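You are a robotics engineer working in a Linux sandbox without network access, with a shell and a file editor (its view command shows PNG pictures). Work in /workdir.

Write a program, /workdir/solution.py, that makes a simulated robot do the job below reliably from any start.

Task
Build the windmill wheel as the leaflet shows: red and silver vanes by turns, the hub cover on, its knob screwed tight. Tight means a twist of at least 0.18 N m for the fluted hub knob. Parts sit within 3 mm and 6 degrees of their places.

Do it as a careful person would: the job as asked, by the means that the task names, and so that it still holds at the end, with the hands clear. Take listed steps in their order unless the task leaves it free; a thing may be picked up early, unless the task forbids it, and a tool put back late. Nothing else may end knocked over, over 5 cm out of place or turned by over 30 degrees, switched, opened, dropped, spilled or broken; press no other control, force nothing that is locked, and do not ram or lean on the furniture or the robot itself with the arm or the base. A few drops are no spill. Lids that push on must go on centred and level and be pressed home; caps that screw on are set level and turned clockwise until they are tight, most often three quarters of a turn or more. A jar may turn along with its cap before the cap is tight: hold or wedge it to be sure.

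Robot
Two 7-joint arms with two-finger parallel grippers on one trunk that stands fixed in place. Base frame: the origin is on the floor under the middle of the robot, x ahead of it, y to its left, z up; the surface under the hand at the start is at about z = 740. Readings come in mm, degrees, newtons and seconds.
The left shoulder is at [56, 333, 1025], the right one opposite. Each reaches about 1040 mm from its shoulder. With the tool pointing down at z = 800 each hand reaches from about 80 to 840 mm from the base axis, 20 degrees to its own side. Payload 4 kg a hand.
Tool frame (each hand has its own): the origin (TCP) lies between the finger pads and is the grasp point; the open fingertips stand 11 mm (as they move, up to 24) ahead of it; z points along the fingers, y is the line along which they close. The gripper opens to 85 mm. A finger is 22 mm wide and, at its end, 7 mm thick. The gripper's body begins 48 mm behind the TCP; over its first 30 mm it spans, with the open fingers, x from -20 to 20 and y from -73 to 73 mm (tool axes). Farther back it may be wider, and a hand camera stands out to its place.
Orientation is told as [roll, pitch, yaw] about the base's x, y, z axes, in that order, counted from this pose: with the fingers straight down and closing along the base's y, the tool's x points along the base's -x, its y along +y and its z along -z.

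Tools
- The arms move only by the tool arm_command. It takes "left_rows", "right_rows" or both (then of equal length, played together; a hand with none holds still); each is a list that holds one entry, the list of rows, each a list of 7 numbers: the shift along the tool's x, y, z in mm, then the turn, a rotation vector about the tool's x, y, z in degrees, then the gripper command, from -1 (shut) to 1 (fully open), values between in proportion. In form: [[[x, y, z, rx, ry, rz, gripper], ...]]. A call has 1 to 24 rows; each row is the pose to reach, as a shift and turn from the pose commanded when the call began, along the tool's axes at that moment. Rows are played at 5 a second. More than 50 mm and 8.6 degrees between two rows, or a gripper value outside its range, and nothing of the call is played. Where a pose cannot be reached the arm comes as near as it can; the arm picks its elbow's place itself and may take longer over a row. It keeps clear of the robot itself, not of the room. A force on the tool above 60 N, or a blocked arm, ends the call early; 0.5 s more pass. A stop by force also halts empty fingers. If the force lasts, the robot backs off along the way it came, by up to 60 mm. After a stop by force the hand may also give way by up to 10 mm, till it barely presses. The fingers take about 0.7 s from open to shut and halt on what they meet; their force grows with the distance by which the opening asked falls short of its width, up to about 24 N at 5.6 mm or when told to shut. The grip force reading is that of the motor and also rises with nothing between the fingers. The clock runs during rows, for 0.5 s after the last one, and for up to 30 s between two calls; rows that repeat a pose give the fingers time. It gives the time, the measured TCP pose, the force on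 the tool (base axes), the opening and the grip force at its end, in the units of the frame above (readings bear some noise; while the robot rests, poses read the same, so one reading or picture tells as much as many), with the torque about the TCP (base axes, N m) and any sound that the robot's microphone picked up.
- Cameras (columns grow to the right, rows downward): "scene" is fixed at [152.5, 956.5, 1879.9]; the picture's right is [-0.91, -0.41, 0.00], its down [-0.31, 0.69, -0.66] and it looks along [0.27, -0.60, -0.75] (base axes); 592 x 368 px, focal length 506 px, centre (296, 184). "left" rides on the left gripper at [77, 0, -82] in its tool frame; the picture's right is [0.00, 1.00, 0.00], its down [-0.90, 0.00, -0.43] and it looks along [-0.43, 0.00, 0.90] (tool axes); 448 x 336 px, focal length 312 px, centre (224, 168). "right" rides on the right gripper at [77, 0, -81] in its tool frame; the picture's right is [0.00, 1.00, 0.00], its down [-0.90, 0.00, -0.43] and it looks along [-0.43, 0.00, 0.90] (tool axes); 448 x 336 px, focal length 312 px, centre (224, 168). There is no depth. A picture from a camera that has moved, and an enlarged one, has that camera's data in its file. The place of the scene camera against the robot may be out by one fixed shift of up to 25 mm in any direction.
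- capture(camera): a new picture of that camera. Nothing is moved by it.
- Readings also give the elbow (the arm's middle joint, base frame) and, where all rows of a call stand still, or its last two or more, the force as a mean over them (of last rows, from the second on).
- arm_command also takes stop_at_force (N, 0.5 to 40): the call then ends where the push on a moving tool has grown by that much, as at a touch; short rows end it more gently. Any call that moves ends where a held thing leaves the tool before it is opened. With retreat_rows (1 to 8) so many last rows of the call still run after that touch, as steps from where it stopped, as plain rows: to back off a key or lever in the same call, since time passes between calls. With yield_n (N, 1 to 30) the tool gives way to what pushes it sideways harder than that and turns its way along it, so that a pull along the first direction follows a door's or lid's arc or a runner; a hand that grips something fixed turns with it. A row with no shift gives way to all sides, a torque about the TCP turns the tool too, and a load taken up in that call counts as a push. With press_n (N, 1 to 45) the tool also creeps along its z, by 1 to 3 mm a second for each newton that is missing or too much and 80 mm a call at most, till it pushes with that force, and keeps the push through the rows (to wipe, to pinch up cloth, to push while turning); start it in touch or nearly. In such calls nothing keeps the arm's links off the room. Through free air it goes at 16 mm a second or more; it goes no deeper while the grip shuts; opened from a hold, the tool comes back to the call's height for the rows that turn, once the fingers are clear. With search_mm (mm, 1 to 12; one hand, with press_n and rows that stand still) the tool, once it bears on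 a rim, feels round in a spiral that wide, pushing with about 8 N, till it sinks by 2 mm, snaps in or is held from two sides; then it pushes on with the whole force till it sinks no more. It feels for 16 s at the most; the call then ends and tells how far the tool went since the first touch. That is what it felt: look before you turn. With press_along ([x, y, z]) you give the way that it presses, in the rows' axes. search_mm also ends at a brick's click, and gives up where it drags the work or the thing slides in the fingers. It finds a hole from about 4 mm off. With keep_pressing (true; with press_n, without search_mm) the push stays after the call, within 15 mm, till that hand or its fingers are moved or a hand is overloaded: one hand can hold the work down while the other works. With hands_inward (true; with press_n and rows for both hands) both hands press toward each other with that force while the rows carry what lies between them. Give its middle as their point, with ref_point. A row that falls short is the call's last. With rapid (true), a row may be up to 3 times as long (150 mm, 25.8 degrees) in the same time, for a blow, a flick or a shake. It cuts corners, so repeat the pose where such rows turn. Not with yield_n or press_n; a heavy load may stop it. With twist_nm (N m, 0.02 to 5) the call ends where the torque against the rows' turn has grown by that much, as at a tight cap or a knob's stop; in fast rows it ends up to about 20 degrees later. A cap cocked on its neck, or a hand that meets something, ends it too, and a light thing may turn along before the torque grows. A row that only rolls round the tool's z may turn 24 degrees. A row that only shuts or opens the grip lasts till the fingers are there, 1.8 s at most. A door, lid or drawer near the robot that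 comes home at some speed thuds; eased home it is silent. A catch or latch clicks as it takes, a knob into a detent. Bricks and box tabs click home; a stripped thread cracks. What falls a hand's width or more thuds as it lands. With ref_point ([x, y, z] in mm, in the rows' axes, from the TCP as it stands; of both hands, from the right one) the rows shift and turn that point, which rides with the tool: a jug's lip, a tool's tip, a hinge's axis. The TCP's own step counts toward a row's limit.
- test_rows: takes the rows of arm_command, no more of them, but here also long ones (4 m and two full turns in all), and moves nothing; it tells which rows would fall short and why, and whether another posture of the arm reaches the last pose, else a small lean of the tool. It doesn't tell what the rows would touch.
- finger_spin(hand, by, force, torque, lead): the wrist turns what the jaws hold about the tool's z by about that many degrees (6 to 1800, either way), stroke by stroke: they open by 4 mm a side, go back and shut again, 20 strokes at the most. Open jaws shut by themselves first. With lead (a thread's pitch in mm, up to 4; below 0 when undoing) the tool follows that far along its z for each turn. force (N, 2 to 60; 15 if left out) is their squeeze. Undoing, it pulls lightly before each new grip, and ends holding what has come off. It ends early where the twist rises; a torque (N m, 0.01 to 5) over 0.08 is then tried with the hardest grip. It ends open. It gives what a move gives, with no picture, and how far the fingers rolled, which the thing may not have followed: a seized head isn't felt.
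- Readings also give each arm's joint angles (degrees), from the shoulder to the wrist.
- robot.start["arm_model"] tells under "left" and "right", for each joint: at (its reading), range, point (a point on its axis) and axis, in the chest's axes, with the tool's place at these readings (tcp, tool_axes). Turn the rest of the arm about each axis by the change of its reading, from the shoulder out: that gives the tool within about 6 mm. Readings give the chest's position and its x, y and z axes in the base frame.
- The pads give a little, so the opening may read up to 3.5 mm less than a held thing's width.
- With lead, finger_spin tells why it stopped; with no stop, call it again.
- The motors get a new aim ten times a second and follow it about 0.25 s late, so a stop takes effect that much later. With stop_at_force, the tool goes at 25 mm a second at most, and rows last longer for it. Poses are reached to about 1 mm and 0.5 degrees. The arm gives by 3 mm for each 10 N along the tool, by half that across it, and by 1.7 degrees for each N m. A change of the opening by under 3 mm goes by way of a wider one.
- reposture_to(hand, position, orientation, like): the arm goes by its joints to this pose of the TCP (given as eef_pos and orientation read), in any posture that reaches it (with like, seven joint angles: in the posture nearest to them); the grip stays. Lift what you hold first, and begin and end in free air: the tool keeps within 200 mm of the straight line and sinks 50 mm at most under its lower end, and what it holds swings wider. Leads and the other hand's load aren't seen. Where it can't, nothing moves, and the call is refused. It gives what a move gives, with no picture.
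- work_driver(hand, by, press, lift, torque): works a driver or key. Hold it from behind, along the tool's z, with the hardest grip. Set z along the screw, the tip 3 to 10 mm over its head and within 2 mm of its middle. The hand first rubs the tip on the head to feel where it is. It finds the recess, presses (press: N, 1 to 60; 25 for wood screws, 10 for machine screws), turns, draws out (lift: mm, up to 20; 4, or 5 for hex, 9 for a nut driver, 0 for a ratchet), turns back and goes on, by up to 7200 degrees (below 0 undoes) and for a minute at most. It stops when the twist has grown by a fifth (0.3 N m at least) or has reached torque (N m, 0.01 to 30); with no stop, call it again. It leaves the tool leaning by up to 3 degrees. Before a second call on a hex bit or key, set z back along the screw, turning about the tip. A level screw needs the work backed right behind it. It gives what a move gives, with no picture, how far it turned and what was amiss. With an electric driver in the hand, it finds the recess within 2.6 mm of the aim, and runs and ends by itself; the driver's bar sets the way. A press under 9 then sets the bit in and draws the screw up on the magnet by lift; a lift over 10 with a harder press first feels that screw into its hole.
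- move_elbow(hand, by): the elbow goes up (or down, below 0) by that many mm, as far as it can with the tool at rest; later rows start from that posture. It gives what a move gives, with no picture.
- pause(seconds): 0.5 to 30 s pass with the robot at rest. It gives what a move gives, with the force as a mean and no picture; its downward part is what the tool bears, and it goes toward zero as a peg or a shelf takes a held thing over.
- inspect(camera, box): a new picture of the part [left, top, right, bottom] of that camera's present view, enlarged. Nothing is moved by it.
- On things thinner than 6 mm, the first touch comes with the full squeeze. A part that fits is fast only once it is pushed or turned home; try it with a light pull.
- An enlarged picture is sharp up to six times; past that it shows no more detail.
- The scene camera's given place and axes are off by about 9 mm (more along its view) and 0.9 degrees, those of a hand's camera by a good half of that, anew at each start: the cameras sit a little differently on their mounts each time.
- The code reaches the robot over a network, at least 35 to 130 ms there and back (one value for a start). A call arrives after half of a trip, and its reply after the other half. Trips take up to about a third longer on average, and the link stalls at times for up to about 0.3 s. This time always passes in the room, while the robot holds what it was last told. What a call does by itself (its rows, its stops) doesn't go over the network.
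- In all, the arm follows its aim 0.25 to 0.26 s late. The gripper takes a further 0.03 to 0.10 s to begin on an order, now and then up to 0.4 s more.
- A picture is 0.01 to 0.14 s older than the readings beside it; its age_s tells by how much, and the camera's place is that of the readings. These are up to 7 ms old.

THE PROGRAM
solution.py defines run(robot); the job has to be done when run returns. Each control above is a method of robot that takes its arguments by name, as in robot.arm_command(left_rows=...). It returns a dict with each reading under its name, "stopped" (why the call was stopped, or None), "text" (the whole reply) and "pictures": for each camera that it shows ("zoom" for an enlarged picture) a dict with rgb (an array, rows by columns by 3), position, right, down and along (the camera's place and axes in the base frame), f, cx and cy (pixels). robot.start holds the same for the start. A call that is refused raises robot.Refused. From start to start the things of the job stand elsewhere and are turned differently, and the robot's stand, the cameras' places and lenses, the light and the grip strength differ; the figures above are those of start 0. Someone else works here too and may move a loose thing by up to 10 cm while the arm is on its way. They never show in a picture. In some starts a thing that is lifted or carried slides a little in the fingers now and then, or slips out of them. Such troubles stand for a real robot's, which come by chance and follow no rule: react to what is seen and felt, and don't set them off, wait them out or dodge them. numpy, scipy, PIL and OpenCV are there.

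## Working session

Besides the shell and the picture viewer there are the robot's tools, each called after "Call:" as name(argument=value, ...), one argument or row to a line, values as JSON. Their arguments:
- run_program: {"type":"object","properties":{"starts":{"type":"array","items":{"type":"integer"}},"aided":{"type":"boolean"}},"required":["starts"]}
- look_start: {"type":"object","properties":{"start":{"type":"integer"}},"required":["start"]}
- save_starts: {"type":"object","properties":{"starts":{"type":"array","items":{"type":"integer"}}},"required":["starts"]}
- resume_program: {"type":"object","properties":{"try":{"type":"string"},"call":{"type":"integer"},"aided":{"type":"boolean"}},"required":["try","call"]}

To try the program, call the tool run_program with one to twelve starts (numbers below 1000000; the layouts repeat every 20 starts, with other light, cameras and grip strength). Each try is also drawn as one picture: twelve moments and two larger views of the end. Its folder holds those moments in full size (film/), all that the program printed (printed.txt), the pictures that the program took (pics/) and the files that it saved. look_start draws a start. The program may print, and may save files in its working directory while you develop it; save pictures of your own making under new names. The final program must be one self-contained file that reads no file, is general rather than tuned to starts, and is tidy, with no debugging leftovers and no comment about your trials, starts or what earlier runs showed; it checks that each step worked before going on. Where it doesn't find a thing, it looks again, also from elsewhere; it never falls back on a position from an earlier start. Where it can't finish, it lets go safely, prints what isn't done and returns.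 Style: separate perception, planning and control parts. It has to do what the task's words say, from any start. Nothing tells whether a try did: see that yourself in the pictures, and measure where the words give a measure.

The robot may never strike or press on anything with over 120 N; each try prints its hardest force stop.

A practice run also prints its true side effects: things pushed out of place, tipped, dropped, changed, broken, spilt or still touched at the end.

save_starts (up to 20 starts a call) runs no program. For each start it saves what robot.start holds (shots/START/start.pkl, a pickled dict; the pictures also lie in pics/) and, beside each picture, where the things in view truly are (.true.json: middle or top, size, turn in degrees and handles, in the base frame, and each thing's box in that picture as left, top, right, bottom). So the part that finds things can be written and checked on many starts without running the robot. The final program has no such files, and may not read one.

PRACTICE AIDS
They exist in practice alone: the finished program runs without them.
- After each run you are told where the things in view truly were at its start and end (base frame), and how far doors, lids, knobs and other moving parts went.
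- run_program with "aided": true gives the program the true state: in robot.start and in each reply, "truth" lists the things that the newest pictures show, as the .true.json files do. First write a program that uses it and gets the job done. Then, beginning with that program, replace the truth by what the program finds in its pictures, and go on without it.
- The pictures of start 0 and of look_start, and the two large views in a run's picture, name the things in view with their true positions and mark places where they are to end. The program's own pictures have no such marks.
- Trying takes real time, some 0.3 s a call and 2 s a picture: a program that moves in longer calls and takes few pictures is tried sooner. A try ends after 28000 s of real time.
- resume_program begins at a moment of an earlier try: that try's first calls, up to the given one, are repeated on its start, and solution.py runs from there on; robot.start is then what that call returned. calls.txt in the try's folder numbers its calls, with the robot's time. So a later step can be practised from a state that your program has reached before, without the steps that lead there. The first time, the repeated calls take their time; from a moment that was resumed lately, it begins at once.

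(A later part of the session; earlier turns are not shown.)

Call:
run_program(
  starts=[35,33,41,43,46,48],
  aided=true,
)

```text
start 35: the program ran to its end; ended at 579 s after 333 calls; force stops 0; side effects: none; picture: runs/022_start35/film.png
truly, at the start (base frame, mm): windmill wheel frame middle [554.0, 83.0, 771.0], turned -179.0 degrees; silver windmill vane middle [480.0, 492.0, 757.0], turned -176.0 degrees; red windmill vane middle [553.0, 273.0, 756.0], turned 16.0 degrees; silver windmill vane middle [518.0, 376.0, 756.0], turned 2.0 degrees; red windmill vane middle [495.0, -131.0, 756.0], turned -66.0 degrees; silver windmill vane middle [698.0, 586.0, 752.0], turned 151.0 degrees; red windmill vane middle [665.0, 382.0, 756.0], turned 2.0 degrees; silver windmill vane middle [487.0, -369.0, 756.0], turned 86.0 degrees; red windmill vane middle [513.0, -246.0, 756.0], turned 1.0 degrees; windmill hub cover middle [677.0, -263.0, 754.0], turned -5.0 degrees; fluted hub knob middle [729.0, 290.0, 756.0], turned -122.0 degrees; windmill vane tray middle [596.0, 379.0, 747.0], turned -88.0 degrees; windmill parts tray middle [592.0, -245.0, 747.0], turned -89.0 degrees
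truly, at the end (base frame, mm): windmill wheel frame middle [556.0, 88.0, 771.0], turned -179.0 degrees; silver windmill vane middle [558.0, -2.0, 760.0], turned -89.0 degrees; red windmill vane middle [621.0, 26.0, 760.0], turned -44.0 degrees; silver windmill vane middle [645.0, 90.0, 760.0], turned 1.0 degrees; red windmill vane middle [582.0, 142.0, 770.0], turned 44.0 degrees; silver windmill vane middle [465.0, 85.0, 758.0], turned -179.0 degrees; red windmill vane middle [504.0, 64.0, 767.0], turned -134.0 degrees; silver windmill vane middle [554.0, 178.0, 760.0], turned 91.0 degrees; red windmill vane middle [491.0, 150.0, 760.0], turned 136.0 degrees; windmill hub cover middle [677.0, -263.0, 754.0], turned -5.0 degrees; fluted hub knob middle [729.0, 290.0, 756.0], turned -122.0 degrees; windmill vane tray middle [596.0, 379.0, 747.0], turned -88.0 degrees; windmill parts tray middle [592.0, -245.0, 747.0], turned -89.0 degrees
lt 2.5 ERR [-0.6  0.7  4.5] dyaw -0.2 true tilt 0
      SEEN 0.78/83 red vane [546.8 107.6 750.1] yaw 44.3 tilt 3.8 ERR [ -3.1  -3.5 -10.4] dyaw 0.3 true tilt 23
Setback: no red vane can be gripped
[319] 579s l _f<travel<park n15 [399.6 521.1 960. ] f-0 l0 w85.4 F[ 0.1 -0.6  0. ] T0.01 sw8 q[ -8  17  28 105  -9  60  40]
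Not done: red vane 3; red vane 4; checking the vanes; the hub cover; setting the knob on; screwing the knob tight; the last check






























                                                                                                                                                                                                                                                                                                                                                                                                                                                                                                                                                                                                                                                                                                                                                                                                                                                                                                                                                                                                                                                                                                                                                                                                                                                                                                                                                                                                                                                                                                                                                                                                                                                                                                                                                                                                                                                                                                                                                                                                                                                                                 
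cpu 53 views 88

start 33: the program ran to its end; ended at 1023 s after 590 calls; force stops 0; side effects: none; picture: runs/022_start33/film.png
truly, at the start (base frame, mm): windmill wheel frame middle [637.0, -107.0, 771.0], turned 172.0 degrees; silver windmill vane middle [694.0, 406.0, 754.0], turned 84.0 degrees; red windmill vane middle [639.0, 177.0, 756.0], turned -78.0 degrees; silver windmill vane middle [579.0, 310.0, 756.0], turned 65.0 degrees; red windmill vane middle [629.0, -355.0, 756.0], turned -5.0 degrees; silver windmill vane middle [794.0, 425.0, 754.0], turned 89.0 degrees; red windmill vane middle [768.0, 256.0, 756.0], turned 9.0 degrees; silver windmill vane middle [657.0, -595.0, 755.0], turned -109.0 degrees; red windmill vane middle [604.0, -453.0, 756.0], turned -19.0 degrees; windmill hub cover middle [770.0, -451.0, 754.0], turned -5.0 degrees; fluted hub knob middle [834.0, 187.0, 756.0], turned -57.0 degrees; windmill vane tray middle [700.0, 245.0, 747.0], turned -81.0 degrees; windmill parts tray middle [700.0, -445.0, 747.0], turned -95.0 degrees
truly, at the end (base frame, mm): windmill wheel frame middle [632.0, -112.0, 771.0], turned 171.0 degrees; silver windmill vane middle [543.0, -98.0, 760.0], turned 171.0 degrees; red windmill vane middle [559.0, -165.0, 760.0], turned -144.0 degrees; silver windmill vane middle [645.0, -24.0, 760.0], turned 81.0 degrees; red windmill vane middle [699.0, -54.0, 766.0], turned 40.0 degrees; silver windmill vane middle [720.0, -126.0, 760.0], turned -8.0 degrees; red windmill vane middle [579.0, -40.0, 760.0], turned 126.0 degrees; silver windmill vane middle [618.0, -201.0, 760.0], turned -99.0 degrees; red windmill vane middle [685.0, -185.0, 760.0], turned -53.0 degrees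; windmill hub cover middle [632.0, -113.0, 783.0], turned 30.0 degrees; fluted hub knob middle [632.0, -112.0, 805.0], turned -30.0 degrees; windmill parts tray middle [700.0, -445.0, 747.0], turned -95.0 degrees
true tilt 0 (0.83, 157)
      FIT <genexpr> 0.31/70 red vane [666.4 -81.1 748. ] yaw 35.9 tilt 0.0 ERR [ 2.9 -1.4 -5.8] dyaw -4.1 true tilt 55
      FIT <genexpr> 0.33/79 red vane [676.6 -66.8 747.6] yaw 36.1 tilt 3.8 ERR [13.6 13.6 -9.1] dyaw -3.9 true tilt 55
Setback: not seen in place: red vane
[570] 1023s r _f<travel<park n15 [ 400.  -520.6  960.1] f-0 l0 w84.7 F[-0.1 -0.3  0.4] T0.0 sw2 q[-32  16  -4 104   1  60  28]
Not done: the last check






























                                                                                                                                                                                                                                                                                                                                                                                                                                                                                                                                                                                                                                                                                                                                                                                                                                                                                                                                                                                                                                                                                                                                                                                                                                                                                                                                                                                                                                                                                                                                                                                                                                                                                                                                                                         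                                                                                                                                                                                                                                                                                                        
cpu 71 views 130

start 41: the program ran to its end; ended at 1080 s after 628 calls; force stops 0; side effects: none; picture: runs/022_start41/film.png
truly, at the start (base frame, mm): windmill wheel frame middle [565.0, 91.0, 771.0], turned 91.0 degrees; silver windmill vane middle [456.0, 558.0, 756.0], turned -47.0 degrees; red windmill vane middle [430.0, 273.0, 752.0], turned -1.0 degrees; silver windmill vane middle [417.0, 435.0, 756.0], turned 0.0 degrees; red windmill vane middle [361.0, -26.0, 752.0], turned 0.0 degrees; silver windmill vane middle [609.0, 553.0, 756.0], turned -77.0 degrees; red windmill vane middle [564.0, 435.0, 756.0], turned 0.0 degrees; silver windmill vane middle [443.0, -329.0, 756.0], turned -171.0 degrees; red windmill vane middle [461.0, -238.0, 756.0], turned -4.0 degrees; windmill hub cover middle [616.0, -238.0, 754.0], turned -4.0 degrees; fluted hub knob middle [613.0, 325.0, 756.0], turned -110.0 degrees; windmill vane tray middle [495.0, 435.0, 747.0], turned -90.0 degrees; windmill parts tray middle [539.0, -243.0, 747.0], turned -94.0 degrees; windmill leaflet middle [852.0, 188.0, 873.0], turned -96.0 degrees
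truly, at the end (base frame, mm): windmill wheel frame middle [559.0, 78.0, 771.0], turned 94.0 degrees; silver windmill vane middle [565.0, -12.0, 760.0], turned -86.0 degrees; silver windmill vane middle [553.0, 167.0, 760.0], turned 93.0 degrees; red windmill vane middle [490.0, 137.0, 758.0], turned 138.0 degrees; silver windmill vane middle [648.0, 83.0, 760.0], turned 4.0 degrees; red windmill vane middle [618.0, 145.0, 760.0], turned 48.0 degrees; silver windmill vane middle [469.0, 71.0, 758.0], turned -176.0 degrees; red windmill vane middle [500.0, 10.0, 760.0], turned -131.0 degrees; fluted hub knob middle [613.0, 325.0, 756.0], turned -110.0 degrees; windmill vane tray middle [495.0, 435.0, 747.0], turned -90.0 degrees; windmill parts tray middle [539.0, -243.0, 747.0], turned -94.0 degrees
 -4.9  1.7] dyaw 1.7 true tilt 170
      FIT <genexpr> 0.81/102 red vane [526.9 106.6 755.3] yaw 138.4 tilt 12.3 ERR [ 1.9 -1.6  2. ] dyaw 0.4 true tilt 170
Setback: a red vane does not sit right
[614] 1080s l _f<travel<park n15 [400.9 520.2 957.4] f0 l0 w85.2 F[-0.3 -0.8 -0.1] T-0.03 sw1 q[-29  17   1 104   0  59  29]
Not done: red vane 3; red vane 4; checking the vanes; the hub cover; setting the knob on; screwing the knob tight; the last check






























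                                                                                                                                                                                                                                                                                                                                                                                                                                                                                                                                                                                                                                                                                                                                                                                                                                                                                                                                                                                                                                                                                                                                                                                                                                                                                                                                                                                                                                                                                                                                                                                                                                                                                                                                                                                                                                                                                                                                                                                                                                                                                 
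cpu 63 views 155

start 43: the program ran to its end; ended at 530 s after 310 calls; force stops 0; side effects: none; picture: runs/022_start43/film.png
truly, at the start (base frame, mm): windmill wheel frame middle [664.0, -94.0, 771.0], turned -174.0 degrees; silver windmill vane middle [569.0, 422.0, 756.0], turned -111.0 degrees; red windmill vane middle [450.0, 189.0, 756.0], turned 40.0 degrees; silver windmill vane middle [536.0, 295.0, 756.0], turned -7.0 degrees; red windmill vane middle [530.0, -303.0, 756.0], turned 2.0 degrees; silver windmill vane middle [697.0, 374.0, 756.0], turned -6.0 degrees; red windmill vane middle [682.0, 278.0, 756.0], turned -7.0 degrees; silver windmill vane middle [510.0, -531.0, 756.0], turned 85.0 degrees; red windmill vane middle [533.0, -387.0, 756.0], turned 2.0 degrees; windmill hub cover middle [690.0, -422.0, 754.0], turned 82.0 degrees; fluted hub knob middle [679.0, 162.0, 756.0], turned -93.0 degrees; windmill parts tray middle [611.0, -385.0, 747.0], turned -88.0 degrees; windmill vane tray middle [614.0, 286.0, 747.0], turned -97.0 degrees
truly, at the end (base frame, mm): windmill wheel frame middle [662.0, -92.0, 771.0], turned -174.0 degrees; silver windmill vane middle [573.0, -102.0, 760.0], turned -174.0 degrees; red windmill vane middle [450.0, 189.0, 756.0], turned 40.0 degrees; silver windmill vane middle [752.0, -82.0, 758.0], turned 6.0 degrees; red windmill vane middle [605.0, -162.0, 760.0], turned -129.0 degrees; silver windmill vane middle [652.0, -2.0, 758.0], turned 95.0 degrees; red windmill vane middle [731.0, -149.0, 760.0], turned -39.0 degrees; silver windmill vane middle [671.0, -182.0, 760.0], turned -84.0 degrees; red windmill vane middle [621.0, -61.0, 761.0], turned 157.0 degrees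; windmill hub cover middle [690.0, -422.0, 754.0], turned 82.0 degrees; fluted hub knob middle [679.0, 162.0, 756.0], turned -93.0 degrees; windmill parts tray middle [611.0, -385.0, 747.0], turned -88.0 degrees; windmill vane tray middle [614.0, 286.0, 747.0], turned -97.0 degrees
1.  -0.8  0.4] dyaw -0.3 true tilt 0 (0.76, 284)
      SEEN 0.88/72 red vane [662.9 -78.2 743.9] yaw 156.4 tilt 9.8 ERR [ 0.2 -1.2 -7.9] dyaw -0.6 true tilt 17
Setback: no red vane can be gripped
[298] 530s r _f<travel<park n16 [ 400.  -521.1  960.5] f0 l0 w85.2 F[ 0.4 -0.4 -0.5] T0.03 sw7 q[-43  18 -18 103   6  60  24]
Not done: red vane 3; red vane 4; checking the vanes; the hub cover; setting the knob on; screwing the knob tight; the last check






























                                                                                                                                                                                                                                                                                                                                                                                                                                                                                                                                                                                                                                                                                                                                                                                                                                                                                                                                                                                                                                                                                                                                                                                                                                                                                                                                                                                                                                                                                                                                                                                                                                                                                                  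                                                                                                                                                                                                                                                                                                                                                                               
cpu 36 views 78

start 46: the program ran to its end; ended at 855 s after 474 calls; force stops 0; side effects: none; picture: runs/022_start46/film.png
truly, at the start (base frame, mm): windmill wheel frame middle [603.0, 10.0, 771.0], turned -88.0 degrees; silver windmill vane middle [552.0, 464.0, 756.0], turned 2.0 degrees; red windmill vane middle [557.0, 297.0, 756.0], turned 2.0 degrees; silver windmill vane middle [554.0, 381.0, 756.0], turned 2.0 degrees; red windmill vane middle [459.0, -208.0, 756.0], turned 171.0 degrees; silver windmill vane middle [698.0, 469.0, 756.0], turned 2.0 degrees; red windmill vane middle [708.0, 352.0, 756.0], turned -58.0 degrees; silver windmill vane middle [502.0, -413.0, 756.0], turned -4.0 degrees; red windmill vane middle [509.0, -329.0, 756.0], turned -4.0 degrees; windmill hub cover middle [668.0, -297.0, 754.0], turned -156.0 degrees; fluted hub knob middle [566.0, 190.0, 752.0], turned 75.0 degrees; windmill vane tray middle [632.0, 383.0, 747.0], turned -88.0 degrees; windmill parts tray middle [587.0, -335.0, 747.0], turned -94.0 degrees
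truly, at the end (base frame, mm): windmill wheel frame middle [601.0, 11.0, 771.0], turned -88.0 degrees; silver windmill vane middle [605.0, -79.0, 758.0], turned -88.0 degrees; red windmill vane middle [557.0, 297.0, 756.0], turned 2.0 degrees; silver windmill vane middle [512.0, 8.0, 760.0], turned -177.0 degrees; red windmill vane middle [459.0, -208.0, 756.0], turned 171.0 degrees; silver windmill vane middle [691.0, 14.0, 760.0], turned 2.0 degrees; red windmill vane middle [708.0, 352.0, 756.0], turned -58.0 degrees; silver windmill vane middle [597.0, 102.0, 758.0], turned 92.0 degrees; red windmill vane middle [510.0, -308.0, 756.0], turned -14.0 degrees; windmill hub cover middle [668.0, -297.0, 754.0], turned -156.0 degrees; fluted hub knob middle [566.0, 190.0, 752.0], turned 75.0 degrees; windmill parts tray middle [587.0, -335.0, 747.0], turned -94.0 degrees; windmill vane tray middle [632.0, 383.0, 747.0], turned -88.0 degrees
genexpr> 0.83/63 silver vane [599.6  56.5 749. ] yaw 91.7 tilt 13.2 ERR [ 0.  -0.1 -6.1] dyaw -0.3 true tilt 169
Setback: a silver vane does not sit right
[466] 855s r _f<travel<park n15 [ 401.1 -519.   960.7] f-0 l0 w84.8 F[ 0.7 -0.1  0.1] T0.03 sw1 q[-29  16   1 104   0  60  29]
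Not done: silver vane 4; red vane 1; red vane 2; red vane 3; red vane 4; checking the vanes; the hub cover; setting the knob on; screwing the knob tight; the last check






























                                                                                                                                                                                                                                                                                                                                                                                                                                                                                                                                                                                                                                                                                                                                                                                                                                                                                                                                                                                                                                                                                                                                                                                                                                                                                                                                                                                                                                                                                                                                                                                                                                                                                                                                                                                                                                                                                                                                                                                                                                                                                 
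cpu 52 views 119

start 48: the program ran to its end; ended at 967 s after 496 calls; force stops 0; side effects: none; picture: runs/022_start48/film.png
truly, at the start (base frame, mm): windmill wheel frame middle [512.0, -32.0, 771.0], turned 1.0 degrees; silver windmill vane middle [475.0, 417.0, 756.0], turned -103.0 degrees; red windmill vane middle [461.0, 177.0, 756.0], turned 118.0 degrees; silver windmill vane middle [477.0, 290.0, 756.0], turned 2.0 degrees; red windmill vane middle [467.0, -254.0, 756.0], turned 170.0 degrees; silver windmill vane middle [609.0, 447.0, 754.0], turned 2.0 degrees; red windmill vane middle [624.0, 294.0, 756.0], turned 2.0 degrees; silver windmill vane middle [393.0, -462.0, 756.0], turned 34.0 degrees; red windmill vane middle [467.0, -345.0, 756.0], turned -6.0 degrees; windmill hub cover middle [599.0, -316.0, 754.0], turned -6.0 degrees; fluted hub knob middle [730.0, 227.0, 752.0], turned 103.0 degrees; windmill vane tray middle [556.0, 292.0, 747.0], turned -88.0 degrees; windmill parts tray middle [544.0, -353.0, 747.0], turned -96.0 degrees
truly, at the end (base frame, mm): windmill wheel frame middle [511.0, -24.0, 771.0], turned 2.0 degrees; silver windmill vane middle [514.0, -114.0, 760.0], turned -87.0 degrees; red windmill vane middle [450.0, -91.0, 759.0], turned -133.0 degrees; silver windmill vane middle [600.0, -21.0, 760.0], turned 3.0 degrees; red windmill vane middle [464.0, -259.0, 756.0], turned 175.0 degrees; silver windmill vane middle [421.0, -27.0, 760.0], turned -178.0 degrees; silver windmill vane middle [508.0, 65.0, 760.0], turned 91.0 degrees; red windmill vane middle [467.0, -345.0, 756.0], turned -6.0 degrees; windmill hub cover middle [599.0, -316.0, 754.0], turned -6.0 degrees; fluted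 hub knob middle [730.0, 227.0, 752.0], turned 103.0 degrees; windmill parts tray middle [544.0, -353.0, 747.0], turned -96.0 degrees; windmill vane tray middle [556.0, 292.0, 747.0], turned -88.0 degrees
ilt 171
      FIT <genexpr> 0.86/102 red vane [480.4 -57.4 747.5] yaw -134.1 tilt 10.1 ERR [ 0.3  0.2 -4.2] dyaw -1.1 true tilt 171
Setback: a red vane does not sit right
[486] 967s r _f<travel<park n14 [ 399.8 -518.6  960.8] f0 l0 w85.4 F[ 0.  -0.4  0.3] T0.01 sw6 q[-12  17  22 105  -7  60  37]
Not done: red vane 1; red vane 2; red vane 3; red vane 4; checking the vanes; the hub cover; setting the knob on; screwing the knob tight; the last check






























                                                                                                                                                                                                                                                                                                                                                                                                                                                                                                                                                                                                                                                                                                                                                                                                                                                                                                                                                                                                                                                                                                                                                                                                                                                                                                                                                                                                                                                                                                                                                                                                                                                                                                                                                                                  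                                                                                                                                                                                                                                                                                               
cpu 82 views 128
```

```bash
cd /workdir && ls && wc -l src/*.py && ls runs | tail -30
```

```text
bak
dev
dump.py
pics
runs
shots
solution.py
src
start0
v
  132 src/1_geometry.py
  253 src/2_models.py
  459 src/3_perception.py
  347 src/4_planning.py
  194 src/5_control.py
  372 src/6_job.py
 1757 total
013_start12
013_start2
013_start5
014_start4
015_start0
016_start1
016_start3
016_start6
016_start7
016_start8
016_start9
017_start8
019_start20
019_start24
019_start30
019_start33
019_start34
019_start35
019_start36
019_start37
019_start38
019_start39
020_start35
021_start35
022_start33
022_start35
022_start41
022_start43
022_start46
022_start48
```

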